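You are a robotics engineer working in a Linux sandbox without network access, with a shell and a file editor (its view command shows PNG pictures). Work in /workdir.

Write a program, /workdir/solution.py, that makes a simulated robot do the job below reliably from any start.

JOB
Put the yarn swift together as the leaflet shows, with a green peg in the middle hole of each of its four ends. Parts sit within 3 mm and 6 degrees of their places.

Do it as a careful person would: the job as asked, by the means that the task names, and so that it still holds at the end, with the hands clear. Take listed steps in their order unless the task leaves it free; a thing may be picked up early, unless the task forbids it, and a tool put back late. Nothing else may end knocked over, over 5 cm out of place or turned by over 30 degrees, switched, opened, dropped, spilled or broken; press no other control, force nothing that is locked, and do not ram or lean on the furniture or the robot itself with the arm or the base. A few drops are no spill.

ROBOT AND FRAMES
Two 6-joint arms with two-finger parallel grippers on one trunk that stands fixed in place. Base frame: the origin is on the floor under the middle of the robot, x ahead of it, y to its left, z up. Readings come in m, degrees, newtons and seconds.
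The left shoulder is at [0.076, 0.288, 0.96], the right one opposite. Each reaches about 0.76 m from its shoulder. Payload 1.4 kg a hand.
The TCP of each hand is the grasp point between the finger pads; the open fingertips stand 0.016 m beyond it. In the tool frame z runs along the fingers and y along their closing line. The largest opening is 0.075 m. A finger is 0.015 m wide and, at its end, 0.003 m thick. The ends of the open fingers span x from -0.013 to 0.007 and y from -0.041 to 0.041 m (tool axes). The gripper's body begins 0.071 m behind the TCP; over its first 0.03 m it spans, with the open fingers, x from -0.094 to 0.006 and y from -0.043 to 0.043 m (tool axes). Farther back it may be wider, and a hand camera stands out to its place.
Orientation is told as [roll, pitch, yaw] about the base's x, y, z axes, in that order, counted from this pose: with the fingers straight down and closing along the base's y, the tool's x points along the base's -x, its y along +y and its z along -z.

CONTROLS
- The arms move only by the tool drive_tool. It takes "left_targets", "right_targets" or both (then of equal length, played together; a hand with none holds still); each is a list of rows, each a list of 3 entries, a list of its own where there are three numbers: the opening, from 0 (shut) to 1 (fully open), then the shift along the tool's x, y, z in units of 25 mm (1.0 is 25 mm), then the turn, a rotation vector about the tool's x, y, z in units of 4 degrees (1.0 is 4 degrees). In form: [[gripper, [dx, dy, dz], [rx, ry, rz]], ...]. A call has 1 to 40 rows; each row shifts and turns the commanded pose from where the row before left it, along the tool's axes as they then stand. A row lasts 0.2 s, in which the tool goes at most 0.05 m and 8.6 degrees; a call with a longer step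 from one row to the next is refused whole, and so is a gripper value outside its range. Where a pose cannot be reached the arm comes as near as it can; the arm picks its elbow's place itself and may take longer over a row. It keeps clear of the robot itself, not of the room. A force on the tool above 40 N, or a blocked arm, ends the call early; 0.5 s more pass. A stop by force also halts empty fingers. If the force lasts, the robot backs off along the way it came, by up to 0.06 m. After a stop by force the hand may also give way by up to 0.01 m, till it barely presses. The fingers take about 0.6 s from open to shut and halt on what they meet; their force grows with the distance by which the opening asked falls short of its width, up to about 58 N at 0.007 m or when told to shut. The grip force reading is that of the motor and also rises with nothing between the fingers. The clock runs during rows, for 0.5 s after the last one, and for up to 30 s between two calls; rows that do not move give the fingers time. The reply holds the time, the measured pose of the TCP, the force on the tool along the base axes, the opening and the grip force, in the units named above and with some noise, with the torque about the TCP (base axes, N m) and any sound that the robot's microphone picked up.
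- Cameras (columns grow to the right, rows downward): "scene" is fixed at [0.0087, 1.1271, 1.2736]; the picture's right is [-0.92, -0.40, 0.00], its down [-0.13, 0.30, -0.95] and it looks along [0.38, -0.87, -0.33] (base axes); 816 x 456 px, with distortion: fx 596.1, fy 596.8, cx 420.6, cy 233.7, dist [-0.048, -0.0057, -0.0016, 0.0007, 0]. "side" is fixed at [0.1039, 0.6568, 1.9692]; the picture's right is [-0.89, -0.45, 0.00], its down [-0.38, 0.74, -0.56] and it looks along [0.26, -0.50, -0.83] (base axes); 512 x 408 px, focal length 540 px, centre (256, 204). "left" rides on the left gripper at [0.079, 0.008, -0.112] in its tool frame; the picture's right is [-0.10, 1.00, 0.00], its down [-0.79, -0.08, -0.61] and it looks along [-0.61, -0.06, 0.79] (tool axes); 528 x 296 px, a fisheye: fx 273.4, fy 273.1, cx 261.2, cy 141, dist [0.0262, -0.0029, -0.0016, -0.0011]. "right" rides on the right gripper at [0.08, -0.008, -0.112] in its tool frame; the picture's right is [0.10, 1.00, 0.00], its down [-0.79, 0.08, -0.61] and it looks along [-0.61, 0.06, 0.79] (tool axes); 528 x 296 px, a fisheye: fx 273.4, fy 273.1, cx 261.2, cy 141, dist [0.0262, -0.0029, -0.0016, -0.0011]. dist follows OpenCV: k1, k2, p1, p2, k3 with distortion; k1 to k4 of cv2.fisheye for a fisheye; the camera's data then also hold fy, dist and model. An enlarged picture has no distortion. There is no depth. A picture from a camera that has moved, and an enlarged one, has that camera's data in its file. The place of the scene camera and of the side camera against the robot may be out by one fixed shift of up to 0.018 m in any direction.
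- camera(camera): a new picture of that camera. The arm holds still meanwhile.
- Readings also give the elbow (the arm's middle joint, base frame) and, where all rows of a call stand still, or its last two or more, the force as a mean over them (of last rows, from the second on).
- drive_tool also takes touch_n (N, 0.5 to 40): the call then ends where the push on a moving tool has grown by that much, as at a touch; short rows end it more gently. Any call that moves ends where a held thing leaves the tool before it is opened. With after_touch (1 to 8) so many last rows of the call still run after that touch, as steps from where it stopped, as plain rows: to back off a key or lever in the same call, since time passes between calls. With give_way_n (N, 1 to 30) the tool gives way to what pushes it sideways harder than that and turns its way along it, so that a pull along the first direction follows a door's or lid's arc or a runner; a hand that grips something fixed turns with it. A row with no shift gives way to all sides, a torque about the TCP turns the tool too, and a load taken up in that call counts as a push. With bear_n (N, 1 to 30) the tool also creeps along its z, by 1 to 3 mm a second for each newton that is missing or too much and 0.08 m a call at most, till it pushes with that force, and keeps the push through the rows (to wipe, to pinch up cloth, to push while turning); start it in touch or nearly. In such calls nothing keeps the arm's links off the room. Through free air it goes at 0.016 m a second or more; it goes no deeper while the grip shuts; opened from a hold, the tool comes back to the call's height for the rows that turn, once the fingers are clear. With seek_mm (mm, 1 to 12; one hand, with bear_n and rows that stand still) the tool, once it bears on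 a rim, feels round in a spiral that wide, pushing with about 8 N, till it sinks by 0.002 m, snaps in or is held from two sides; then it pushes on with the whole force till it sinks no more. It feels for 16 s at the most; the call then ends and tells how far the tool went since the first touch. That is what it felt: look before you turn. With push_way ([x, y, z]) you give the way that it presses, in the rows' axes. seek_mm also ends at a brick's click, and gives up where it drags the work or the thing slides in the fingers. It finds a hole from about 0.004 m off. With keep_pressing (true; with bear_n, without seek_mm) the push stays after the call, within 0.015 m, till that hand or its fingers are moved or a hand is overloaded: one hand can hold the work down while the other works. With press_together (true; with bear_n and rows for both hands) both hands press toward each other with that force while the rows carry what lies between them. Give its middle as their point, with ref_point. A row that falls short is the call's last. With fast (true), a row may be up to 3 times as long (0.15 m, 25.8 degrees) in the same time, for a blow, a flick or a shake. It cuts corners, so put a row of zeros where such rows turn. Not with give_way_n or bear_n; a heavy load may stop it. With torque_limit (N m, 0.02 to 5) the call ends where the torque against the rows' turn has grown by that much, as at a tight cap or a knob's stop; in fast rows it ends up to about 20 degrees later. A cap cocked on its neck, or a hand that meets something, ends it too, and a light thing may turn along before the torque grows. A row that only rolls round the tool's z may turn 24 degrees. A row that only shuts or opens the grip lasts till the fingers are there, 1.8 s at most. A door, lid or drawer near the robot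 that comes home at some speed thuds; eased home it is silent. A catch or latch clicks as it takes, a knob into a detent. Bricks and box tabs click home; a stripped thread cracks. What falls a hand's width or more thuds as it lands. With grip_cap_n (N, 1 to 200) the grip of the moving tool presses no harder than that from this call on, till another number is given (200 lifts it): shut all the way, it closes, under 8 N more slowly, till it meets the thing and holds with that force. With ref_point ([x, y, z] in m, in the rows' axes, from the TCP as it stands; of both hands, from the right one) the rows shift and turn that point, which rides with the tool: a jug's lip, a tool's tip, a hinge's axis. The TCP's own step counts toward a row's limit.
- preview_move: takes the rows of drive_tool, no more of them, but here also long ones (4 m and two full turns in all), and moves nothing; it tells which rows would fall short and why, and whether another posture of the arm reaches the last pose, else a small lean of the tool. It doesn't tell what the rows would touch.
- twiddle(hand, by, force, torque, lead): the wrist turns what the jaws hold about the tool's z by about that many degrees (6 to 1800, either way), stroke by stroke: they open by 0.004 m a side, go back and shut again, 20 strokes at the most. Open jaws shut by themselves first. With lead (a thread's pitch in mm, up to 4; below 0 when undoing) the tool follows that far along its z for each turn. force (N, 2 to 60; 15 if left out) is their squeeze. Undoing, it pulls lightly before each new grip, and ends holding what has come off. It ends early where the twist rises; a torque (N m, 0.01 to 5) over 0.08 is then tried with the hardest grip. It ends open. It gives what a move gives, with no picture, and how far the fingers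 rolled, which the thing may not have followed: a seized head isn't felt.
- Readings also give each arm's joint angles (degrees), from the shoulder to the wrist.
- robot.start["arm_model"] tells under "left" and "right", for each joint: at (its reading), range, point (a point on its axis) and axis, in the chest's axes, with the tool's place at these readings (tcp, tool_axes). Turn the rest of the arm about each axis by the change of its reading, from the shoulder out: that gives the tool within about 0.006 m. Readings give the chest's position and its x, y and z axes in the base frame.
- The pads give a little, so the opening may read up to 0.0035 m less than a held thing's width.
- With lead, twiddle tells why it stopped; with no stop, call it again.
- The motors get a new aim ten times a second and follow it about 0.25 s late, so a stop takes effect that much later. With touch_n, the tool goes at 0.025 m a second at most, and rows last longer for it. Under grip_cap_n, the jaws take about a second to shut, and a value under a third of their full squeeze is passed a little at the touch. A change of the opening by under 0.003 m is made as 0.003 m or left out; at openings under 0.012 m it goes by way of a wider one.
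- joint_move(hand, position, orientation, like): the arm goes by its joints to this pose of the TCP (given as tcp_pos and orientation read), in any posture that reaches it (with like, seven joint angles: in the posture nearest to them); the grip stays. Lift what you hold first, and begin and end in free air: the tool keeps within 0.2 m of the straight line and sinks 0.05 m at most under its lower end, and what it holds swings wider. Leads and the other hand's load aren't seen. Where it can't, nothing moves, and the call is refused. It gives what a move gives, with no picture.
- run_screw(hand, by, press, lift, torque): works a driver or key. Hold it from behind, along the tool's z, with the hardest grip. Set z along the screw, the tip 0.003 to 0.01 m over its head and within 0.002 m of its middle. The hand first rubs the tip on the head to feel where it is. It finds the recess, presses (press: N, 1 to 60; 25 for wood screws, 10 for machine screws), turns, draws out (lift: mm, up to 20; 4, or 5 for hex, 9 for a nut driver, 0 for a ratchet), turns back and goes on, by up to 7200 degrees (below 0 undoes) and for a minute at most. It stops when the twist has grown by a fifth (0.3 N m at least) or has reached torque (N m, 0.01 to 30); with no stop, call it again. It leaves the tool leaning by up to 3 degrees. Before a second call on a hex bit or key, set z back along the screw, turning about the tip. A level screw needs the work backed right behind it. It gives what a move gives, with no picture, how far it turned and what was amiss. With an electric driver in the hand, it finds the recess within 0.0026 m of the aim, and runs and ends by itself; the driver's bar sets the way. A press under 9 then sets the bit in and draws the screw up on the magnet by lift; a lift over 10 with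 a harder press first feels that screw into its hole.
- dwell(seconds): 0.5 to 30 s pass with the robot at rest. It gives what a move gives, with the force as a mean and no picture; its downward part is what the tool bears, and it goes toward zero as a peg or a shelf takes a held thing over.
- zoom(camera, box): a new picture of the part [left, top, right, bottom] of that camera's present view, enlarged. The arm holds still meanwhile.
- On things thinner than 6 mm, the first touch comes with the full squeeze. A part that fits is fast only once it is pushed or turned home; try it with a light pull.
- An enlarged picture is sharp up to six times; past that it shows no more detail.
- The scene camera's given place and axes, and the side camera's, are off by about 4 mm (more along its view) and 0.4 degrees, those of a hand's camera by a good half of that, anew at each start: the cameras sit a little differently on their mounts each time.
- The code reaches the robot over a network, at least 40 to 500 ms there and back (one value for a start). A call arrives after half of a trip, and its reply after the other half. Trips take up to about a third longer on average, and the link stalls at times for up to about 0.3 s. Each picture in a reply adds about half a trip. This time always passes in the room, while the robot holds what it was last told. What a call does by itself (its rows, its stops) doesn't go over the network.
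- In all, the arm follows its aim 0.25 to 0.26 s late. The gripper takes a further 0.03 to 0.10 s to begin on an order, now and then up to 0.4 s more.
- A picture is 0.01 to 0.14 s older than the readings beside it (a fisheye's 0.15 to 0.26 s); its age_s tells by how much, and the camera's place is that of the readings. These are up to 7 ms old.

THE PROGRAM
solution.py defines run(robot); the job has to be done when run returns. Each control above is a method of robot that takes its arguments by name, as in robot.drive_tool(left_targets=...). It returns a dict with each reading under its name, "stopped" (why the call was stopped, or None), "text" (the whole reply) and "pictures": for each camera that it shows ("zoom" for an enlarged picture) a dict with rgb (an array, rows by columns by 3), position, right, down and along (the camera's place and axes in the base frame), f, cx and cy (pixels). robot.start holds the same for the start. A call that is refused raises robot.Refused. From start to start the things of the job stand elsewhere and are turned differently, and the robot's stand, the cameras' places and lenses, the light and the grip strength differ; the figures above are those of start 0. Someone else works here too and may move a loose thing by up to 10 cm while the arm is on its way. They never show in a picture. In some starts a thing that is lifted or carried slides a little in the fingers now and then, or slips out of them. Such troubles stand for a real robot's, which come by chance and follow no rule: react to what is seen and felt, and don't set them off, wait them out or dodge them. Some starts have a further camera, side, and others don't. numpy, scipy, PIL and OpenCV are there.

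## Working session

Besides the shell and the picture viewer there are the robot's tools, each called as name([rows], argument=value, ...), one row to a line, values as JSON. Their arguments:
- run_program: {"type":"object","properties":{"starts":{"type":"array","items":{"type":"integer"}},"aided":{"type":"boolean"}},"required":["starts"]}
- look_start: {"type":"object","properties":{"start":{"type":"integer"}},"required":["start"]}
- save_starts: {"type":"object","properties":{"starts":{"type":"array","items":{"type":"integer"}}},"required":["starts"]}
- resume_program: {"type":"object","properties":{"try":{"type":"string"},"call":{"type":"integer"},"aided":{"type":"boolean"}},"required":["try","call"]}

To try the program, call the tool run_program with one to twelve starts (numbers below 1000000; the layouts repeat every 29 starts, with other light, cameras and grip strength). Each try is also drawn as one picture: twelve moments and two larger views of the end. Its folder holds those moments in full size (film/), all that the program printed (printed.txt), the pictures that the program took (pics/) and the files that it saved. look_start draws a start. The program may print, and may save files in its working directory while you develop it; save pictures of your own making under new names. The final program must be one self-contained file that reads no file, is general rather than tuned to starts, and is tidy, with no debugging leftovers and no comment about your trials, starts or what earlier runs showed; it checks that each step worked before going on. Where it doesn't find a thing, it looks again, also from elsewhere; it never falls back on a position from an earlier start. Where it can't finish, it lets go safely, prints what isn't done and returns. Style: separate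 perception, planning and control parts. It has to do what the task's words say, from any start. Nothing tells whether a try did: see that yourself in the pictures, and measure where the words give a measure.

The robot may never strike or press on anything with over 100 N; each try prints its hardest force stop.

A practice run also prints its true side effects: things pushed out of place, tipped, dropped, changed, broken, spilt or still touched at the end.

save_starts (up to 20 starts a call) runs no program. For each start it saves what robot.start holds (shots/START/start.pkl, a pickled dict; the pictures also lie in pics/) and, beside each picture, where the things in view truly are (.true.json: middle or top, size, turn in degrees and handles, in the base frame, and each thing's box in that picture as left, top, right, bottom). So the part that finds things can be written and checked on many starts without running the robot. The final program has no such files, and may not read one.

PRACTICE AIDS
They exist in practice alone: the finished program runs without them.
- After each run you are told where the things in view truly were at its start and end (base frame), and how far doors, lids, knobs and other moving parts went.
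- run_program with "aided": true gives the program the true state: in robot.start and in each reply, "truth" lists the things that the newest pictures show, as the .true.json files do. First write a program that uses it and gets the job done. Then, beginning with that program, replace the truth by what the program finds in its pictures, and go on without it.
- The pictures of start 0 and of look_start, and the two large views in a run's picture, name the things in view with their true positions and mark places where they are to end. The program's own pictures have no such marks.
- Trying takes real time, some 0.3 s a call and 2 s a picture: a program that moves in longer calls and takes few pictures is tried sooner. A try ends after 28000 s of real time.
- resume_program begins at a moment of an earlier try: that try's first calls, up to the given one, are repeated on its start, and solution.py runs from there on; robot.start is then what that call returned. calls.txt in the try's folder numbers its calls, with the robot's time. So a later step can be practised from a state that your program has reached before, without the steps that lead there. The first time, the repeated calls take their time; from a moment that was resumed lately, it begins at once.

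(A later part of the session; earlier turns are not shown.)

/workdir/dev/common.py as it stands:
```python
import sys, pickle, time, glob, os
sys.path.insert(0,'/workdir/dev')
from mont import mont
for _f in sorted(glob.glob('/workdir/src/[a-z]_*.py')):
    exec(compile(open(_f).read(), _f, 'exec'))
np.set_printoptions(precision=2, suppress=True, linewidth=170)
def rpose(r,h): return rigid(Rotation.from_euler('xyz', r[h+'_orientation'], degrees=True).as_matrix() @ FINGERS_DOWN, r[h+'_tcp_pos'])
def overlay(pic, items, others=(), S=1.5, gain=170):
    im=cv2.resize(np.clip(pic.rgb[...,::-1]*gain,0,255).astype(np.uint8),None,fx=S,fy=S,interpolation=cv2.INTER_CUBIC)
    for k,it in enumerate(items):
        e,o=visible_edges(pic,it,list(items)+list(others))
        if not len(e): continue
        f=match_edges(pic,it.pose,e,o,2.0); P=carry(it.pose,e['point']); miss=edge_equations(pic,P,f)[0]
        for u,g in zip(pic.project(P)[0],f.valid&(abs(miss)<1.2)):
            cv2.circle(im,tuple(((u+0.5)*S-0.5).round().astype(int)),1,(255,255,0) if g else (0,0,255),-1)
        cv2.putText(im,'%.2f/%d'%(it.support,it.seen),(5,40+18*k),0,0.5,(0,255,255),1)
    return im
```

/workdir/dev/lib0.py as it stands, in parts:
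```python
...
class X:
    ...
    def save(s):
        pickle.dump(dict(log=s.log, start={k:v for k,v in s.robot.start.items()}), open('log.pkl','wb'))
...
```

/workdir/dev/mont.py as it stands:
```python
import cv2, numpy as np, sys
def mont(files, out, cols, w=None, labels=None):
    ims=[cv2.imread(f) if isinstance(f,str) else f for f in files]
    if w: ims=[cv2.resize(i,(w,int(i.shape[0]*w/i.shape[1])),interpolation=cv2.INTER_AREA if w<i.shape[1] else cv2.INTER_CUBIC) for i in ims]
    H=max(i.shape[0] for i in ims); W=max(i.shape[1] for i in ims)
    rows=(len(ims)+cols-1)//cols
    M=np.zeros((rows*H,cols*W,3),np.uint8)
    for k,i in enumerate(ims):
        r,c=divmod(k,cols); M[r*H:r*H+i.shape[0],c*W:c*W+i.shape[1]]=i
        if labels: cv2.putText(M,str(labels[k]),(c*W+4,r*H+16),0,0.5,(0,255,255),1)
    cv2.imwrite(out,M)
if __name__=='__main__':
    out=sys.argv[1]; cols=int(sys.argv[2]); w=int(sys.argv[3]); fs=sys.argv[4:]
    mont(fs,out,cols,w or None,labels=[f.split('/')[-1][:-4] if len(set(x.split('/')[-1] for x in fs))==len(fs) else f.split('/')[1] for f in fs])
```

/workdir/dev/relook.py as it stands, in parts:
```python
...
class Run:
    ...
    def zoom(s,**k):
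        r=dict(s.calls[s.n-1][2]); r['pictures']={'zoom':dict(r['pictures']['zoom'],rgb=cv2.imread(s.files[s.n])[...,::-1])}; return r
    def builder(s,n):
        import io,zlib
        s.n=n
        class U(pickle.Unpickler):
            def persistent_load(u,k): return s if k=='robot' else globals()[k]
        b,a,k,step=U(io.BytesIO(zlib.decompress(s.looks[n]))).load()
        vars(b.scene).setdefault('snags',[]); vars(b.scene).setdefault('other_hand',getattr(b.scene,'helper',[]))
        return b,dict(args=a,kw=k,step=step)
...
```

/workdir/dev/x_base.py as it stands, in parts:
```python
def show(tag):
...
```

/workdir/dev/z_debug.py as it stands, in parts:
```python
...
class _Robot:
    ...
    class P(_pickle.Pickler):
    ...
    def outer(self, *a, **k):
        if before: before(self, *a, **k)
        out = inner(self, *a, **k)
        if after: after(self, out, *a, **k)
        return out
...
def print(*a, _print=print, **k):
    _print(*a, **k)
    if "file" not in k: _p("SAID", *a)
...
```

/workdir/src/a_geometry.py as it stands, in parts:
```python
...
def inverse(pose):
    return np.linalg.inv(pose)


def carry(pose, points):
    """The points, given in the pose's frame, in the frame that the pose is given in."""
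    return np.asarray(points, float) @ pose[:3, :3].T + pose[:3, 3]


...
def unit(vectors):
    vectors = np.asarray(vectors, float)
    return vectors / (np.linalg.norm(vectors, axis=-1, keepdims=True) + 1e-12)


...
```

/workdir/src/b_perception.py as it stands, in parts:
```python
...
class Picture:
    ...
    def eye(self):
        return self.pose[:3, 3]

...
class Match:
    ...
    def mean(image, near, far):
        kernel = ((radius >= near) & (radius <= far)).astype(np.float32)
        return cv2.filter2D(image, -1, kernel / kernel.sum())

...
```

```bash
cd /workdir/dev; cat > t112.py <<'E'
"""where the fingertips show against where the told mount puts them"""
from relook import *
def tips(shot,mount,opening,show=None):
    cam=inverse(mount); grey=shot['rgb'][...,1].astype(np.float32); c=np.array([shot['cx'],shot['cy']])-0.5; out=[]
    for sign in (-1,1):
        p=carry(cam,(0.005,sign*(opening/2+0.0015),0.016)); e=p[:2]/p[2]*shot['f']+c
        r=int(0.07*shot['f']); S=4
        win=cv2.getRectSubPix(grey,(2*r+1,2*r+1),tuple(map(float,e))); big=cv2.resize(cv2.GaussianBlur(win,(0,0),0.6),None,fx=S,fy=S,interpolation=cv2.INTER_CUBIC)
        dark=np.percentile(win,3); light=np.percentile(win[:r//3],20)
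        if light<dark*1.8: return None
        n,lab=cv2.connectedComponents((big<(dark+light)/2).astype(np.uint8))
        ids=lab[-1][lab[-1]>0]
        if not len(ids): return None
        m=lab==np.bincount(ids).argmax(); ys,xs=np.nonzero(m)
        if ys.min()<4 or m[:,0].any() and m[:,-1].any(): return None
        top=ys<ys.min()+0.008*shot['f']*S
        px=e+(np.array([xs[top].mean(),ys.min()])+0.5)/S-0.5-r
        out.append(np.r_[(px-c)/shot['f'],1])
        if show is not None: show.append(cv2.cvtColor(np.clip(big,0,255).astype(np.uint8),cv2.COLOR_GRAY2BGR)); cv2.circle(show[-1],(int(xs[top].mean()),int(ys.min())),3,(0,0,255),1); cv2.circle(show[-1],(r*S+2,r*S+2),3,(0,255,0),1)
    # solve for the shift (tool axes) of the tips that puts them on these rays
    A=[];b=[]
    for sign,ray in zip((-1,1),out):
        d=unit(mount[:3,:3]@ray); P=np.eye(3)-np.outer(d,d); A.append(P); b.append(P@(mount[:3,3]-(0.005,sign*(opening/2+0.0015),0.016)))
    return 1000*np.linalg.lstsq(np.vstack(A),np.concatenate(b),rcond=None)[0]
if __name__=='__main__':
  res={}; show=[]
  for f in sorted(sum([glob.glob('/workdir/runs/'+p+'_start*') for p in sys.argv[1].split(',')],[])):
    if not os.path.exists(f+'/rec.pkl'): continue
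    R=Run(f); E={'left':[],'right':[]}
    for n in sorted(k for k in R.looks if k>0)[:110]:
        try: b,L=R.builder(n)
        except Exception: continue
        h=b.hand
        if b.load or h.opening<0.05 or L['args'] or len(E[h.side])>=12 or n not in R.files: continue
        e=tips(R.zoom()['pictures']['zoom'],h.told_mount,h.opening,show if len(show)<48 and len(E[h.side])==0 else None)
        if e is not None: E[h.side].append(e)
    line=f[-12:]
    for s in E:
        a=np.array(E[s])
        if len(a): res[f[-12:],s]=np.median(a,0); line+='  %s n%2d %s mad %s'%(s[0],len(a),np.median(a,0).round(1),np.median(abs(a-np.median(a,0)),0).round(1))
    print(line)
  pickle.dump(res,open('mounts.pkl','wb'))
  for s in ('left','right'):
    a=np.array([v for (r,k),v in res.items() if k==s]); print(s,a.mean(0).round(2),a.std(0).round(2))
  mont([cv2.resize(x,(130,130)) for x in show],'/workdir/dev/m1.png',12)
E
time python3 t112.py 060,065,067,071,072
```

```text
060_start158  l n 6 [ 3.8  1.3 -0.8] mad [0.2 0.1 0.4]  r n 4 [ 2.9 -2.5 -4.2] mad [0.1 0.  0.1]
060_start159  l n 9 [ 1.8  2.  -0.7] mad [0.2 0.  0.3]  r n 7 [0.4 0.9 0.7] mad [0.1 0.  0.3]
060_start174  l n 4 [0.8 0.1 3.3] mad [0.3 0.1 1. ]  r n11 [ 1.9 -3.3 -3.3] mad [0.1 0.  0.1]
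060_start177  l n11 [-1.   2.  -0.6] mad [0.2 0.1 0.7]  r n 4 [ 0.9 -1.6 -3.1] mad [0.1 0.1 0.3]
060_start178  l n 9 [ 2.9  0.6 -2.5] mad [0.2 0.  0.5]  r n 9 [-0.2  1.6 -3.8] mad [0.1 0.  0.3]
060_start179  l n 6 [ 4.3 -1.3 -4.1] mad [0.1 0.1 0.3]  r n12 [4.2 1.  0.6] mad [0.2 0.1 0.5]
060_start180  l n11 [ 3.2 -4.4  1.6] mad [0.1 0.1 0.4]  r n 3 [-0.1 -2.  -0.3] mad [0.  0.  0.1]
060_start181  l n 6 [ 4.7  0.9 -1.4] mad [0.  0.1 0.2]  r n 7 [-2.2  1.4 -0.2] mad [0.1 0.  0.1]
060_start182  l n 6 [-5.4  1.3  9.4] mad [1.6 0.8 6.5]  r n 7 [ 0.7 -0.7 -2.1] mad [0.9 0.4 1. ]
060_start183  l n 8 [-0.7 -0.2 -1.9] mad [0.2 0.3 2.8]  r n 6 [-2.8  2.   2.8] mad [0.3 0.2 2.7]
060_start184  l n 4 [ 1.4  0.1 -1.7] mad [0.2 0.  0.5]  r n 3 [0.3 0.8 0.9] mad [0.1 0.1 0.2]
060_start185  l n 9 [ 2.6 -1.6  2. ] mad [0.3 0.1 0.6]  r n10 [-1.   0.4 -0.6] mad [0.3 0.1 0.3]
065_start186  l n 5 [ 4.   0.9 -3.7] mad [0.1 0.  0.1]  r n 2 [ 2.  -1.4 -3.4] mad [0. 0. 0.]
065_start187  l n 5 [ 1.5 -0.8  3.3] mad [0.2 0.1 0.2]  r n 4 [-1.7  2.   0.6] mad [1.  0.6 3.5]
065_start188  l n12 [-1.  -1.6  0.4] mad [0.3 0.1 0.6]  r n 6 [ 0.  -0.2  0.3] mad [0.4 0.2 0.6]
065_start189  l n 7 [ 3.6  0.4 -0. ] mad [0.1 0.1 0.5]  r n11 [ 3.2 -1.2 -3.2] mad [0.1 0.  0.1]
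065_start190  l n 6 [ 1.1 -0.9  2.4] mad [1.2 0.2 5. ]  r n 8 [ 2.5  1.1 -5. ] mad [0.  0.  0.1]
065_start191  l n12 [ 1.1  2.5 -2.5] mad [0.4 0.  0.4]  r n 4 [ 0.2 -0.4  1.4] mad [0.1 0.  0.4]
065_start192  l n12 [ 1.2  1.9 -1.2] mad [0.1 0.  0.2]  r n 4 [ 3.8 -1.8 -6.7] mad [0.1 0.  0.2]
065_start203  l n 6 [ 0.6 -1.2 -0.7] mad [0.1 0.  0.8]  r n12 [ 4.4  0.2 -3.5] mad [0.2 0.  0.1]
065_start204  l n 7 [-1.7  3.1 -1.8] mad [0.6 0.1 1. ]  r n 5 [-0.4  0.8  1.9] mad [1.3 1.5 7. ]
065_start205  l n 6 [ 1.2  1.9 -1.7] mad [0.1 0.  0.1]  r n 5 [ 0.6 -0.4 -2.5] mad [0.2 0.1 0.3]
065_start206  l n12 [ 0.7 -0.8  1.4] mad [0.1 0.1 0.3]  r n 4 [ 0.7 -0.2  0.7] mad [0.2 0.1 0.3]
065_start207  l n 7 [-0.9  0.7 -0.9] mad [0.1 0.  0.2]  r n10 [-1.  -0.9 -1.6] mad [0.1 0.  0.2]
067_start208  l n10 [-0.4  3.2  4.4] mad [0.2 0.  0.3]  r n12 [ 0.  -1.5 -1.7] mad [0.1 0.  0.2]
067_start209  l n 8 [ 1.4 -1.9  2.7] mad [0.2 0.1 0.2]  r n 3 [ 3.5 -0.8 -3.9] mad [0.4 0.1 0. ]
067_start210  l n 9 [-2.7  2.4  3.4] mad [0.3 0.1 0.4]  r n 8 [ 1.4  0.9 -1.3] mad [0.1 0.  0.1]
067_start211  l n 5 [-0.9  3.8  9.4] mad [0.3 0.4 2. ]  r n 5 [ 2.2  1.2 -1.9] mad [0.2 0.  0.2]
067_start212  l n 9 [ 2.9  2.2 -3.3] mad [0.1 0.  0.2]  r n 4 [-0.3  2.1 -0.2] mad [0.9 0.2 0.9]
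067_start213  l n 6 [-3.3 -0.9  4.2] mad [0.3 0.1 1.4]  r n 3 [ 0.2 -0.3  0.5] mad [0.1 0.1 0.1]
067_start214  l n 6 [ 1.7  1.2 -2.2] mad [0.2 0.  0.2]  r n12 [ 2.5  1.6 -3.9] mad [0.2 0.1 0.1]
067_start215  l n 5 [2.3 1.1 3.2] mad [0.2 0.1 0.8]  r n 2 [ 2.8 -1.5 -1.2] mad [0.  0.  0.1]
067_start216  l n 7 [-0.4 -1.7  5.8] mad [2.4 0.9 9.9]  r n 3 [ 0.3 -1.2 -1.8] mad [0.4 0.  0.1]
067_start217  l n12 [0.3 0.8 3. ] mad [0.2 0.1 0.8]  r n 6 [ 5.4  1.  -3.6] mad [0.1 0.  0.1]
067_start218  l n12 [0.2 1.3 0.1] mad [0.  0.  0.1]  r n12 [ 2.1  2.4 -0.8] mad [0.6 0.4 1.4]
067_start219  l n 2 [ 4.2 -0.5 -1.7] mad [0.  0.  0.1]  r n12 [ 3.3 -3.1 -1.8] mad [0.1 0.1 0.2]
/071_start24  l n 9 [-0.3 -1.   1.6] mad [0.6 0.1 0.7]  r n 5 [ 3.1  0.2 -2.6] mad [0.1 0.1 0.9]
/071_start48  l n 4 [4.8 1.7 1.1] mad [0.1 0.  1.4]  r n 4 [-0.4  1.1 -2.6] mad [0.1 0.  0.1]
/071_start49  l n 5 [6.  3.4 0.9] mad [0.1 0.  0.2]  r n 6 [ 3.7 -0.2 -1. ] mad [0.2 0.  0.4]
/071_start50  l n 7 [ 0.9 -2.3  3.7] mad [0.1 0.1 0.4]  r n 8 [ 1.6 -1.4 -2.7] mad [0.  0.  0.1]
/071_start51  l n10 [-1.4 -1.   1.6] mad [0.2 0.1 0.3]  r n 4 [ 0.3 -0.1  2.1] mad [0.1 0.  0.3]
/071_start52  l n 6 [0.4 1.7 2. ] mad [0.1 0.  0.2]  r n 4 [ 0.  -2.7 -1.2] mad [0.1 0.  0.3]
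/071_start53  l n 8 [ 4.6 -1.4 -1.6] mad [0.8 0.3 2.2]  r n 3 [ 7.   1.7 -5. ] mad [0.  0.1 0.6]
/071_start54  l n10 [-1.5 -0.4  4.8] mad [0.4 0.2 2.1]  r n 5 [-0.3  0.3 -0.8] mad [0.2 0.1 0.4]
/071_start55  l n 8 [-0.1 -2.3  0.6] mad [0.1 0.  0.1]  r n 6 [-0.1 -1.6 -0.2] mad [0.  0.  0.1]
/071_start56  l n 7 [-0.2  5.3  1.5] mad [0.2 0.  0.3]  r n 5 [ 1.   1.3 -1.5] mad [0.1 0.1 0.3]
/071_start57  l n 8 [0.6 0.1 2.9] mad [0.3 0.1 1.4]  r n 5 [-0.6  0.   0.6] mad [0.2 0.  0.1]
/071_start82  l n10 [ 0.  -1.3  0.3] mad [0.3 0.2 2.3]  r n 4 [-0.2  1.4 -0.5] mad [0.3 0.1 0. ]
072_start106  l n 5 [ 1.  -1.   0.7] mad [0.3 0.1 1.5]  r n 5 [ 0.3  1.3 -2.2] mad [0.1 0.  0.1]
/072_start48  l n 3 [4.9 1.7 1.5] mad [0.1 0.  0.8]  r n 5 [-0.3  1.1 -2.6] mad [0.1 0.  0. ]
/072_start54  l n11 [-1.6 -0.5  3.5] mad [0.5 0.1 0.9]  r n 3 [-0.3  0.3 -0.8] mad [0.1 0.1 0. ]
/072_start77  l n 3 [ 2.3 -0.4 -4.4] mad [0.1 0.1 0.6]  r n 7 [ 1.2  0.7 -2.9] mad [0.2 0.  0.2]
/072_start78  l n 7 [-3.1  1.6  2.4] mad [0.4 0.1 1.2]  r n 9 [-1.8  1.  -1.3] mad [0.1 0.  0.1]
/072_start79  l n11 [1.8 1.5 0.9] mad [0.2 0.  0.3]  r n 8 [ 2.3  0.9 -3.2] mad [0.1 0.  0.3]
/072_start80  l n12 [ 0.1 -1.8  0.1] mad [0.2 0.  0.3]  r n 7 [-0.6  2.2 -0.8] mad [0.1 0.  0.1]
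/072_start81  l n12 [ 4.3  1.6 -5.9] mad [0.2 0.  0.1]  r n 7 [-0.5  0.8  0.2] mad [0.1 0.  0.2]
/072_start83  l n 7 [-1.4 -0.5  0.4] mad [0.4 0.1 0.8]  r n 5 [ 1.3  1.7 -1.7] mad [0.2 0.  0.3]
/072_start84  l n10 [ 1.5  1.3 -1.8] mad [0.1 0.  0.3]  r n 9 [1.6 1.7 1.9] mad [0.1 0.  0.2]
/072_start85  l n 3 [ 0.3  1.7 -1.8] mad [0.4 0.5 2.6]  r n 3 [ 5.2 -2.4 -5.9] mad [0.2 0.1 0.1]
/072_start86  l n 6 [ 1.6  2.2 -0.2] mad [0.1 0.  0.7]  r n 5 [-0.9  0.5  2.4] mad [0.2 0.  0.1]
left [1.01 0.46 0.69] [2.27 1.77 2.94]
right [ 1.09  0.1  -1.46] [1.96 1.43 2.06]
real	0m24.137s
user	0m19.395s
sys	0m1.114s
```

View /workdir/dev/m1.png

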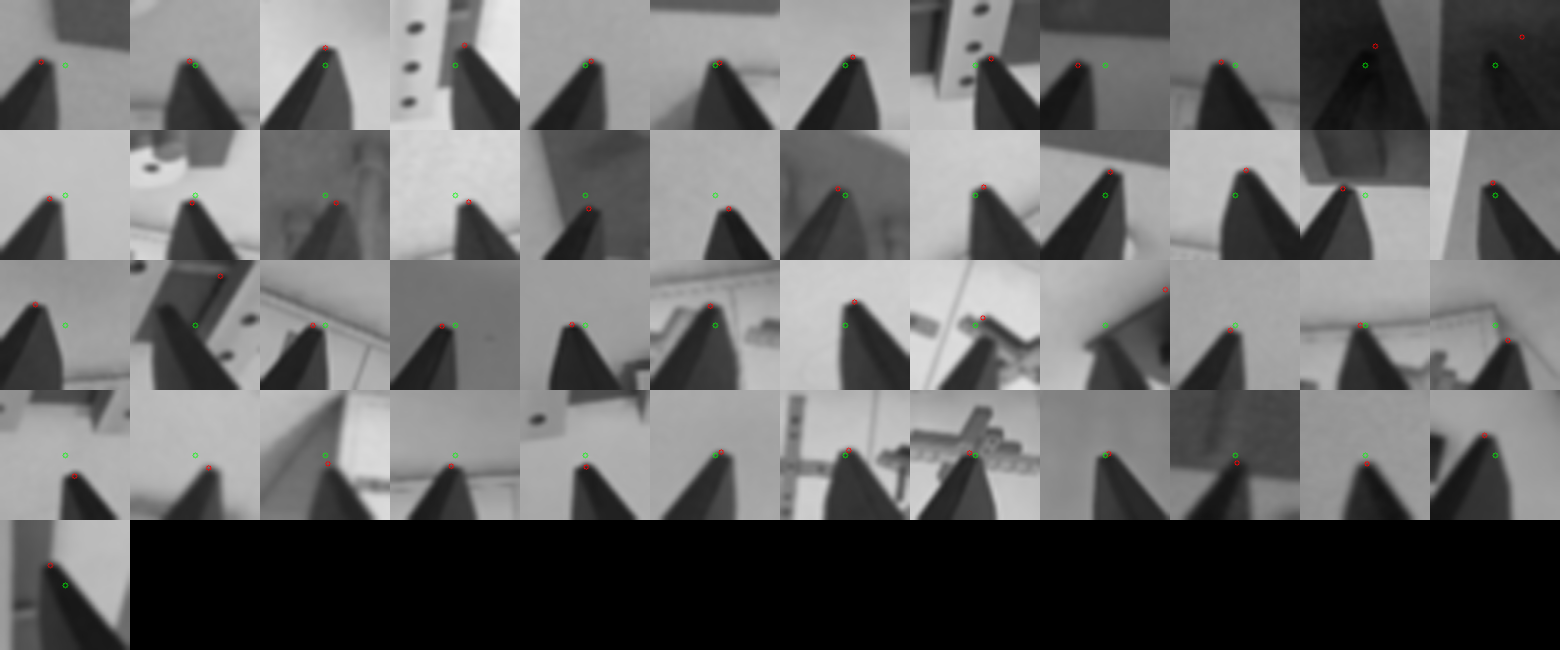

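```bash
cd /workdir/dev; cat > t113.py <<'E'
"""caches windows round the expected fingertips"""
from relook import *
out={}
for f in sorted(sum([glob.glob('/workdir/runs/'+p+'_start*') for p in sys.argv[1].split(',')],[])):
    if not os.path.exists(f+'/rec.pkl'): continue
    R=Run(f); E={'left':[],'right':[]}
    for n in sorted(k for k in R.looks if k>0)[:130]:
        try: b,L=R.builder(n)
        except Exception: continue
        h=b.hand
        if b.load or h.opening<0.035 or L['args'] or len(E[h.side])>=24 or n not in R.files: continue
        shot=R.zoom()['pictures']['zoom']; H,W=shot['rgb'].shape[:2]
        top,left=int(0.25*H),int(0.2*W)
        shot=dict(f=shot['f'],cx=shot['cx']-left,cy=shot['cy']-top,rgb=shot['rgb'][top:int(0.6*H),left:int(0.8*W),1:2].copy())
        E[h.side].append((n,shot,h.told_mount,h.opening))
    for s in E: out[f[-12:],s]=E[s]
pickle.dump(out,open('tips.pkl','wb')); print(len(out),sum(map(len,out.values())),shot['f'],H,W)
E
time python3 t113.py 060,065,067,071,072
cat > t114.py <<'E'
from common import *
D=pickle.load(open('tips.pkl','rb'))
TIP=(0.006,0.002,0.0152)
def find_fingertip(grey, pixel, scale, dbg):
    """scale: pixels per mm"""
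    steps=np.arange(-9,12,0.2,dtype=np.float32)
    x,y=np.meshgrid(np.float32(pixel[0]+scale*(steps-1.5)),np.float32(pixel[1]+scale*steps))
    win=cv2.remap(grey,x,y,cv2.INTER_CUBIC)
    dark,light=np.percentile(win,(3,65))
    _,lab=cv2.connectedComponents((win<(dark+light)/2).astype(np.uint8))
    finger=lab==max(1,np.bincount(lab[-1],minlength=2)[1:].argmax()+1)
    rows,cols=np.nonzero(finger)
    if not len(rows) or light<1.8*dark: return None
    depth=0.2*(rows-rows.min())
    widths=[0.2*np.sum(abs(depth-d)<0.1) for d in (1.0,3.0,5.0)]
    dbg.append(widths+[light/dark])
    near=depth<1.2
    return np.array([x[0,cols[near]].mean(),y[rows.min(),0]])
def offset(shot,mount,opening,dbg):
    grey=cv2.GaussianBlur(shot['rgb'][...,0].astype(np.float32),(0,0),0.6); c=np.array([shot['cx'],shot['cy']])-0.5
    A=[];b=[]
    for sign in (-1,1):
        tip=np.array([TIP[0],sign*(opening/2+TIP[1]),TIP[2]]); p=carry(inverse(mount),tip)
        px=find_fingertip(grey,p[:2]/p[2]*shot['f']+c,0.001*shot['f']/p[2],dbg)
        if px is None: return None
        d=unit(mount[:3,:3]@np.r_[(px-c)/shot['f'],1]); P=np.eye(3)-np.outer(d,d); A.append(P); b.append(P@(mount[:3,3]-tip))
    r=np.linalg.lstsq(np.vstack(A),np.concatenate(b),rcond=None)
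    return np.r_[1000*r[0],1000*np.sqrt(r[1][0])]
if __name__=='__main__':
    rows=[]
    for k,(key,L) in enumerate(D.items()):
        for n,shot,mount,opening in L:
            dbg=[]; e=offset(shot,mount,opening,dbg)
            if e is not None: rows.append(np.r_[k,n,opening,e,dbg[0],dbg[1]])
    a=np.array(rows); np.save('tiprows.npy',a); print(a.shape)
    for j,nm in enumerate('res w1 w3 w5 c w1 w3 w5 c'.split()): print(nm,np.percentile(a[:,6+j],[1,5,10,25,50,75,80,90,95]).round(2))
E
python3 t114.py
```

```text
120 2599 273.3 528 528
(2256, 15)
res [0.   0.01 0.03 0.07 0.19 1.67 2.58 5.19 6.45]
w1 [0.8 2.  2.8 3.2 3.4 3.6 3.6 4.6 8.2]
w3 [ 1.6  3.6  4.   4.4  5.   5.4  5.6  8.2 11.6]
w5 [ 1.91  4.4   4.8   5.4   6.6   7.4   7.8  10.4  13.65]
c [1.83 1.93 2.07 2.45 3.21 4.15 4.43 4.99 5.35]
w1 [0.6 1.8 2.6 3.2 3.4 3.6 3.6 4.4 7.2]
w3 [ 0.6   3.    4.    4.6   4.8   5.4   5.6   7.6  10.45]
w5 [ 1.    3.8   5.    5.8   6.4   7.4   7.6   9.8  12.65]
c [1.86 2.   2.15 2.64 3.65 4.49 4.64 5.16 5.55]
real	0m29.723s
user	0m26.340s
sys	0m1.328s
```

```bash
cd /workdir/dev; cat > t115.py <<'E'
from common import *
D=pickle.load(open('tips.pkl','rb')); keys=list(D); a=np.load('tiprows.npy')
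ok=(a[:,6]<0.4)&np.all((a[:,[7,11]]>2.5)&(a[:,[7,11]]<4.1)&(a[:,[8,12]]>3.7)&(a[:,[8,12]]<6.1),axis=1)
for nm,m in (('res only',a[:,6]<0.4),('shape',ok)):
    dev=[];med={};cnt=[]
    for k in range(len(keys)):
        g=a[m&(a[:,0]==k)]; cnt.append(len(g))
        if len(g): med[keys[k]]=np.median(a[ok&(a[:,0]==k)][:,3:6],0) if (ok&(a[:,0]==k)).any() else np.zeros(3); dev.append(np.c_[g[:,2],g[:,3:6]-med[keys[k]]])
    dev=np.vstack(dev); print(nm,m.mean().round(2),'count pct',np.percentile(cnt,[0,2,5,10,50]))
    for o in (0.04,0.052,0.066,0.075):
        d=dev[abs(dev[:,0]-o)<0.003][:,1:]; print('  ',o,len(d),'mean',d.mean(0).round(2),'sd',d.std(0).round(2),'max',abs(d).max(0).round(1),'99',np.percentile(abs(d),98,axis=0).round(1))
for s in ('left','right'):
    v=np.array([x for k,x in med.items() if k[1]==s]); print(s,v.mean(0).round(2),v.std(0).round(2),np.corrcoef(v[:,0],v[:,2])[0,1].round(2))
pickle.dump(med,open('mounts.pkl','wb'))
rows=pickle.load(open('grips.pkl','rb')); T=[]
for r in rows:
    if (r[0],r[2]) not in med: continue
    e=med[r[0],r[2]]; t=np.radians(r[4]); true=r[5]-(e[0]*np.cos(t)-e[2]*np.sin(t)); T.append((true,r))
T.sort(key=lambda t:t[0])
for true,r in T[:10]+T[-24:]: print('%5.1f'%true,r[0],r[1],r[2],'helper' if r[3] else 'worker','tilt',r[4],'dx %.1f dt %.1f top %.0f'%(r[7]-r[5],r[8]-r[6],r[9]))
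h=np.array([(t,r[8]-r[6],r[4]) for t,r in T if r[3]])
for lo,hi in ((-9,-4),(-4,-2),(-2,0),(0,2),(2,4),(4,9)):
    g=h[(h[:,0]>=lo)&(h[:,0]<hi)]; print(lo,hi,len(g),g[:,1].mean().round(2),g[:,1].std().round(2))
E
python3 t115.py
```

```text
res only 0.65 count pct [ 3.    5.38  7.    7.9  12.  ]
   0.04 610 mean [-0.11  0.01  0.27] sd [2.81 0.41 4.78] max [ 57.4   4.8 104.9] 99 [5.4 1.4 8.7]
   0.052 430 mean [ 0.24 -0.01  0.45] sd [2.06 0.82 2.43] max [14.3 10.9 22.9] 99 [9.  2.6 9.5]
   0.066 226 mean [ 0.17 -0.21 -0.04] sd [2.5  0.78 4.7 ] max [20.7  7.1 49.8] 99 [ 7.9  2.6 12.3]
   0.075 184 mean [ 0.46 -0.01 -0.83] sd [0.7  0.27 1.15] max [ 6.4  2.2 10.4] 99 [2.6 1.1 4.5]
shape 0.52 count pct [3. 4. 5. 6. 9.]
   0.04 505 mean [-0.09  0.02  0.16] sd [0.5  0.18 0.85] max [ 8.1  3.2 13.6] 99 [0.8 0.2 1.5]
   0.052 351 mean [-0.02  0.01  0.08] sd [0.25 0.1  0.6 ] max [2.1 1.1 6.9] 99 [0.7 0.2 1.5]
   0.066 188 mean [ 0.23 -0.04 -0.4 ] sd [0.21 0.05 0.37] max [0.7 0.3 1.3] 99 [0.7 0.2 1.1]
   0.075 128 mean [ 0.38 -0.01 -0.7 ] sd [0.24 0.07 0.41] max [1.1 0.3 1.9] 99 [0.9 0.2 1.4]
left [-1.18  0.34  3.2 ] [2.19 1.8  2.5 ] -0.41
right [-1.22  0.21  1.72] [2.06 1.44 2.09] -0.64
 -6.1 /071_start53 215 right worker tilt 28 dx -2.1 dt 1.8 top -31
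 -4.3 /072_start85 141 right worker tilt 20 dx 1.5 dt -0.7 top -29
 -3.8 /072_start85 187 right helper tilt 35 dx -0.0 dt -0.2 top -28
 -3.5 /072_start85 312 right helper tilt 20 dx 0.0 dt -0.0 top -32
 -3.3 067_start214 255 right worker tilt 35 dx -0.4 dt 0.8 top -26
 -3.2 065_start192 239 right worker tilt 28 dx -0.1 dt -0.1 top -30
 -2.5 /071_start48 208 left helper tilt 28 dx 0.3 dt -0.3 top -29
 -2.4 /072_start81 407 left helper tilt 35 dx -0.1 dt -0.6 top -11
 -2.3 /071_start49 370 left helper tilt 20 dx 0.1 dt 0.4 top -31
 -2.3 065_start190 165 right worker tilt 20 dx 0.1 dt 0.3 top -31
  6.2 /071_start54 359 left helper tilt 20 dx 2.1 dt -3.3 top -31
  6.3 067_start211 202 left helper tilt 42 dx -0.2 dt -1.6 top -26
  6.4 067_start210 238 left helper tilt 20 dx -0.2 dt -0.4 top -33
  6.4 /071_start54 234 left helper tilt 20 dx -0.2 dt -0.2 top -30
  6.6 /072_start86 158 right worker tilt 28 dx -0.1 dt 0.2 top -32
  6.7 /072_start54 230 left helper tilt 20 dx -0.3 dt -0.2 top -31
  6.7 067_start208 398 left helper tilt 20 dx -0.1 dt -0.5 top -32
  7.0 067_start210 295 left helper tilt 20 dx -0.3 dt -0.5 top -31
  7.4 067_start213 248 left helper tilt 42 dx 0.0 dt 0.0 top -25
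  7.5 /072_start54 318 left helper tilt 42 dx -0.2 dt -1.4 top -26
  7.5 067_start208 328 left helper tilt 35 dx -0.1 dt -0.4 top -13
  7.5 060_start183 171 right worker tilt 28 dx -0.1 dt -0.2 top -31
  7.7 067_start213 192 left helper tilt 10 dx -0.1 dt 0.0 top -34
  7.8 /072_start78 242 left helper tilt 20 dx -0.1 dt -0.1 top -31
  8.3 /072_start83 289 left helper tilt 42 dx -0.1 dt -1.3 top -27
  8.4 /071_start51 221 left helper tilt 42 dx -0.1 dt -1.5 top -10
  8.7 /072_start54 393 left helper tilt 20 dx 2.1 dt -3.2 top -32
  8.8 /072_start54 652 left worker tilt 42 dx -3.8 dt -0.8 top -28
  8.9 /072_start78 290 left helper tilt 35 dx -0.1 dt -0.6 top -29
  9.4 /071_start54 294 left helper tilt 42 dx -0.1 dt -1.1 top -26
  9.4 /072_start78 346 left helper tilt 20 dx -0.4 dt -0.2 top -29
  9.5 067_start213 314 left helper tilt 20 dx -0.3 dt -0.2 top -31
  9.7 067_start208 260 left helper tilt 42 dx -0.1 dt -1.4 top -27
  9.9 067_start210 355 left helper tilt 20 dx -0.2 dt -0.3 top -30
-9 -4 0 nan nan
-4 -2 6 -0.12 0.3
-2 0 9 -0.32 0.44
0 2 22 -0.5 0.75
2 4 22 -0.6 0.69
4 9 39 -0.71 0.79/workdir/dev/t115.py:23: RuntimeWarning: Mean of empty slice.
  g=h[(h[:,0]>=lo)&(h[:,0]<hi)]; print(lo,hi,len(g),g[:,1].mean().round(2),g[:,1].std().round(2))
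numpy/_core/_methods.py:144: RuntimeWarning: invalid value encountered in scalar divide
  ret = ret.dtype.type(ret / rcount)
numpy/_core/_methods.py:222: RuntimeWarning: Degrees of freedom <= 0 for slice
  ret = _var(a, axis=axis, dtype=dtype, out=out, ddof=ddof,
numpy/_core/_methods.py:180: RuntimeWarning: invalid value encountered in divide
  arrmean = um.true_divide(arrmean, div, out=arrmean,
numpy/_core/_methods.py:214: RuntimeWarning: invalid value encountered in scalar divide
  ret = ret.dtype.type(ret / rcount)
```

```bash
cd /workdir/dev; python3 - <<'E'
from relook import *
ims=[]
for f,ns in (('071_start54',(234,359)),('072_start54',(230,393)),('067_start210',(355,)),('067_start213',(314,)),('072_start78',(346,)),('067_start216',(287,)),('072_start85',(312,)),('071_start49',(370,))):
    R=Run('/workdir/runs/'+f)
    for n in ns:
        im=cv2.imread(R.files[n])[130:370,180:350]; im=cv2.resize(im,None,fx=1.8,fy=1.8,interpolation=cv2.INTER_CUBIC); im=np.clip(255*(im/255.)**0.6,0,255).astype(np.uint8)
        cv2.putText(im,f[4:]+' '+str(n),(5,18),0,0.6,(0,0,255),2); ims.append(im)
mont(ims,'/workdir/dev/m1.png',5)
E
python3 rat.py 54 389 434 | cut -c1-170; awk '/STEP fourth peg/{c++} c==1' ../runs/071_start54/trace.txt | sed -n 12,200p | grep -v "r ba\|r p" | sed -n '1,18p' | cut -c1-170;  awk '/STEP fourth peg/{c++} c==1' ../runs/071_start54/trace.txt | grep -A14 "ease_off" | head -16 | cut -c1-170
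```

```text
389 z        b454,9 a0/-85/0 a0/5/0 p0/-107/0 p0/-12/0 p0/-13/0  
390 d  630.0 b454,9 a0/-85/0 a0/5/0 p0/-107/0 p0/-12/0 p0/-13/0
391 z        b454,9 a0/-85/0 a0/5/0 p0/-107/0 p0/-12/0 p0/-13/0  
392 d  632.8 b454,9 a0/-85/0 a0/5/0 p0/-107/0 p0/-12/0 p0/-14/1
393 z        b454,9 a0/-85/0 a0/5/0 p0/-107/0 p0/-12/0 p0/-14/1 jaw 0 ->  h1.9 m[-0.2 -0.0] l3.7 t0.0 above1.2 hand[-2.5 -0.6 1.3][-0
394 d  638.8 b454,9 a0/-85/0 a0/5/0 p0/-107/0 p116/-58/0 p0/-12/0 p0/-14/1
395 d  640.8 b454,9 a0/-85/0 a0/5/0 p0/-107/0 p43/-57/0 p0/-12/0 p0/-14/0
396 z        b454,9 a0/-85/0 a0/5/0 p0/-107/0 p42/-57/0 p0/-12/0 p0/-14/0   h42.1 m[-1.5 0.4] l0.4 t0.0 above41.9 dt[0.10 0.03]
397 z        b454,9 a0/-85/0 a0/5/0 p0/-107/0 p42/-57/0 p0/-12/0 p0/-14/0 plug_in  h41.8 m[-1.8 0.4] l0.5 t0.0 above41.8 dt[0.17 0.27]
398 d  644.1 b454,9 a0/-85/0 a0/5/0 p0/-107/0 p23/-57/0 p0/-12/0 p0/-14/0
399 z        b454,9 a0/-85/0 a0/5/0 p0/-107/0 p23/-57/0 p0/-12/0 p0/-14/0   h22.9 m[0.7 -0.6] l0.4 t0.0 above22.8 dt[0.20 0.16]
400 d  646.3 b454,9 a0/-85/0 a0/5/0 p0/-107/0 p18/-57/0 p0/-12/0 p0/-14/0
401 z        b454,9 a0/-85/0 a0/5/0 p0/-107/0 p18/-57/0 p0/-12/0 p0/-14/0   h17.9 m[0.1 0.8] l0.1 t0.0 above17.8 dt[0.17 0.34]
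402 d  648.8 b454,9 a0/-85/0 a0/5/0 p0/-107/0 p19/-57/0 p0/-12/0 p0/-14/0
403 z        b454,9 a0/-85/0 a0/5/0 p0/-107/0 p19/-57/0 p0/-12/0 p0/-14/0   h18.8 m[-1.0 0.6] l0.2 t0.0 above19.0 dt[0.34 0.33]
404 d  651.0 b454,9 a0/-85/0 a0/5/0 p0/-107/0 p23/-57/1 p0/-12/0 p0/-14/0
405 z        b454,9 a0/-85/0 a0/5/0 p0/-107/0 p23/-57/1 p0/-12/0 p0/-14/0   h21.2 m[3.4 0.3] l0.4 t0.0 above21.3 dt[0.30 0.33]
406 d  653.3 b454,9 a0/-85/0 a0/5/0 p0/-107/0 p19/-57/0 p0/-12/0 p0/-14/0
407 z        b454,9 a0/-85/0 a0/5/0 p0/-107/0 p19/-57/0 p0/-12/0 p0/-14/0   h17.4 m[-1.5 -1.1] l1.9 t0.0 above17.5 hand[0.1 -0.7 -2.7][
408 d  655.5 b454,9 a0/-85/0 a0/5/0 p0/-107/0 p20/-57/2 p0/-12/0 p0/-14/0
409 z        b454,9 a0/-85/0 a0/5/0 p0/-107/0 p20/-57/2 p0/-12/0 p0/-14/0   h18.5 m[0.2 -0.1] l0.3 t0.0 above18.7 hand[0.1 -0.7 -2.6][-
410 d  657.9 b454,9 a0/-85/0 a0/5/0 p0/-107/0 p17/-58/2 p0/-12/0 p0/-14/0
411 z        b454,9 a0/-85/0 a0/5/0 p0/-107/0 p17/-58/2 p0/-12/0 p0/-14/0   h15.3 m[-0.9 -0.7] l0.2 t0.0 above15.6 hand[-0.0 -0.7 -2.6]
412 d  660.0 b454,9 a0/-85/0 a0/5/0 p0/-107/0 p17/-57/2 p0/-12/0 p0/-14/0
413 z        b454,9 a0/-85/0 a0/5/0 p0/-107/0 p17/-57/2 p0/-12/0 p0/-14/0   h14.9 m[0.3 -0.6] l0.1 t0.0 above15.3 hand[0.0 -0.7 -2.6][-
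414 d  662.2 b454,9 a0/-85/0 a0/5/0 p0/-107/0 p14/-57/2 p0/-12/0 p0/-14/0
415 z        b454,9 a0/-85/0 a0/5/0 p0/-107/0 p14/-57/2 p0/-12/0 p0/-14/0   h12.7 m[-0.0 -0.1] l0.2 t0.0 above13.0 hand[-0.1 -0.7 -2.6]
416 d  664.3 b454,9 a0/-85/0 a0/5/0 p0/-107/0 p11/-57/2 p0/-12/0 p0/-14/0
417 z        b454,9 a0/-85/0 a0/5/0 p0/-107/0 p11/-57/2 p0/-12/0 p0/-14/0   h9.2 m[0.2 -0.2] l0.2 t0.0 above9.5 hand[-0.1 -0.7 -2.5][-0
418 d  666.7 b454,9 a0/-85/0 a0/5/0 p0/-107/0 p8/-57/2 p0/-12/0 p0/-14/0
419 z        b454,9 a0/-85/0 a0/5/0 p0/-107/0 p8/-57/2 p0/-12/0 p0/-14/0   h6.4 m[0.4 -0.1] l0.2 t0.0 above6.6 hand[-0.1 -0.7 -2.5][-0
420 d  668.8 b454,9 a0/-85/0 a0/5/0 p0/-107/0 p6/-57/2 p0/-12/0 p0/-14/0
421 z        b454,9 a0/-85/0 a0/5/0 p0/-107/0 p5/-57/2 p0/-12/0 p0/-14/0   h4.0 m[0.3 0.1] l0.5 t0.0 above4.5 hand[-0.2 -0.7 -2.5][-0.
422 d  670.9 b454,9 a0/-85/0 a0/5/0 p0/-107/0 p3/-57/2 p0/-12/0 p0/-14/0
423 z        b454,9 a0/-85/0 a0/5/0 p0/-107/0 p3/-57/2 p0/-12/0 p0/-14/0   h1.9 m[0.4 0.0] l0.3 t0.0 above2.3 hand[-0.1 -0.7 -2.5][-0.
424 d  673.6 b456,9 a0/-84/0 a1/5/2 p2/151/3 p0/-50/2 p4/-6/3 p1/-19/1
425 d  676.2 b455,10 a0/-85/0 a0/5/2 p1/128/3 p1/-28/2 p2/-22/0
426 z        b456,11 a1/-84/1 a2/5/3 p3/130/2 p1/-31/3 p3/-23/2 let_go jaw 40 -> ease_off  h3.7 m[-0.1 -0.1] l3.6 t0.0 above3.0 hand[-2.7 -0.0 3.7][-0
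427 d  678.4 b453,12 a0/-86/1 a0/5/0 p-1/84/0 p3/38/3 p2/-25/1
428 z        b453,12 a1/-85/2 a1/5/3 p2/83/5 p8/38/6 p2/-29/1   h3.4 m[0.1 0.2] l1.7 t0.0 above2.8 dt[-0.03 0.78] spin2.5
429 d  680.8 b447,17 a0/-85/0 a2/4/4 p-6/62/6 p3/-6/3 p1/-32/1
430 z        b447,17 a2/-85/2 a3/5/2 p1/61/1 p4/-6/5 p1/-32/1   h-0.6 m[0.1 -0.2] l1.2 t0.0 above-1.2 dt[0.12 9.00] spin2.0
431 d  683.7 b456,24 a3/-80/7 a5/10/4 p-74/14/90 p10/-1/9 p-2/-46/9
432 d  686.3 b446,35 a0/-62/1 a3/29/1 p-74/15/90 p-1/17/1 p4/-50/3
433 d  690.5 b447,25 a1/-22/1 a1/68/3 p-74/15/90 p3/-16/1 p-1/11/1
434 z        b451,26 a2/-11/4 a2/79/4 p-74/15/90 p9/0/2 p-4/25/6 let_go jaw 40 -> 
TAKE second peg #340 t=564.6 left tilt 20 x0 spins 15 15 cost 1 at [0.449 0.113 0.788]
     jaw 40 -> 39.8
  #343 l ba86 p199 p297 p399 ft99 lo98 up99 W[4 0] spin1.5
     nudge err[0.6 -0.8 -0.6] lag[2.8 -3.6 2.6] F[-0 0 0] w39.8
  #345 l ba88 p199 p299 p393 ft99 lo99 up97 W[4 1]
     nudge err[1.4 -2.9 2.8] lag[2.7 -4.1 3.9] F[-1 0 2] w39.8
  #347 l ba74 p295 p385 ft99 lo99 up99 W[3 1]
     nudge err[-0.7 -0.8 -0.8] lag[1.9 -2.8 1.4] F[1 -0 -0] w39.8
  #349 l ba94 p295 p385 ft99 lo99 up99 W[4 2]
     nudge err[0.1 -1.1 0.4] lag[3.1 -3.3 2.6] F[-2 0 -0] w39.8
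  #351 l ba70 p296 p383 ft99 lo99 up99 W[4 1]
     nudge err[2.1 -2.3 1.4] lag[3.8 -3.3 2.8] F[3 -1 0] w39.8
  #353 l ba56 p298 p382 ft99 lo99 up99 W[3 1]
     nudge err[-0.3 -1.2 0.2] lag[2.3 -2.3 2.1] F[1 0 -1] w39.8
  #355 l ba76 p297 p383 ft99 lo99 up99 W[3 1]
     nudge err[0.0 -0.3 0.2] lag[3.2 -2.3 2.4] F[-1 0 -1] w39.8
  #357 l ba76 p297 p388 ft99 lo99 up99 W[3 1]
     jaw 0 -> 14.6
   > ease_off
  #388 l p199 p295 p389 ft99 lo99 up99 W[4 0] h2.2 m[-0.1 0.0] l3.6 t0.0 above2.1 hand[0.2 -0.4 1.8][-0.5 -3.6 -0.2] dt[-0.02 0.11] spin1.5
     nudge err[1.0 -1.0 1.6] lag[3.9 -3.2 2.8] F[-1 1 0] w14.6
  #390 l p199 p292 p388 ft99 lo99 up99 W[4 1] h2.3 m[-0.2 -0.0] l3.5 t0.0 above1.9 hand[0.2 -0.4 1.8][-0.6 -3.6 -0.2] dt[0.09 0.12] spin1.5
     nudge err[0.7 -0.8 0.1] lag[3.7 -3.6 1.8] F[1 -1 1] w14.6
  #392 l p199 p285 p387 ft99 lo99 up99 W[4 0] h2.6 m[-0.5 0.1] l2.5 t0.0 above0.2 hand[0.0 -0.4 1.9][-0.5 -3.7 -0.2] dt[1.04 -0.01] spin1.6
     nudge err[0.9 -1.2 2.3] lag[3.6 -4.1 2.3] F[-0 0 2] w14.6
  #394 l p199 p295 p385 ft99 lo99 up99 W[4 0] h2.6 m[-0.5 0.2] l2.5 t0.0 above0.3 hand[0.0 -0.4 2.0][-0.5 -3.7 -0.2] dt[-0.04 0.03] spin1.6
     nudge err[0.8 -1.5 2.4] lag[3.4 -4.3 0.7] F[-0 0 2] w14.6
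  #396 l p199 p291 p387 ft95 lo98 up99 W[4 1] h2.6 m[-0.5 0.2] l2.6 t0.0 above0.4 hand[0.0 -0.4 2.0][-0.4 -3.8 -0.2] dt[-0.09 0.06] spin1.5
     nudge err[0.7 -1.8 2.0] lag[3.4 -4.1 -0.9] F[-2 1 4] w14.6
  #398 l p199 p299 p387 ft93 lo99 up99 W[4 1] h2.6 m[-0.5 0.2] l2.6 t0.0 above0.4 hand[-0.0 -0.4 2.0][-0.5 -3.9 -0.2] dt[0.03 0.00] spin1.2
     nudge err[1.0 -1.1 2.0] lag[3.0 -4.0 -2.3] F[0 2 2] w14.6
  #400 l p199 p295 p384 ft93 lo96 up99 W[4 1] h2.7 m[-0.5 0.2] l2.7 t0.0 above0.4 hand[-0.0 -0.4 2.1][-0.4 -3.9 -0.2] dt[0.03 0.01]
   > let_go
```

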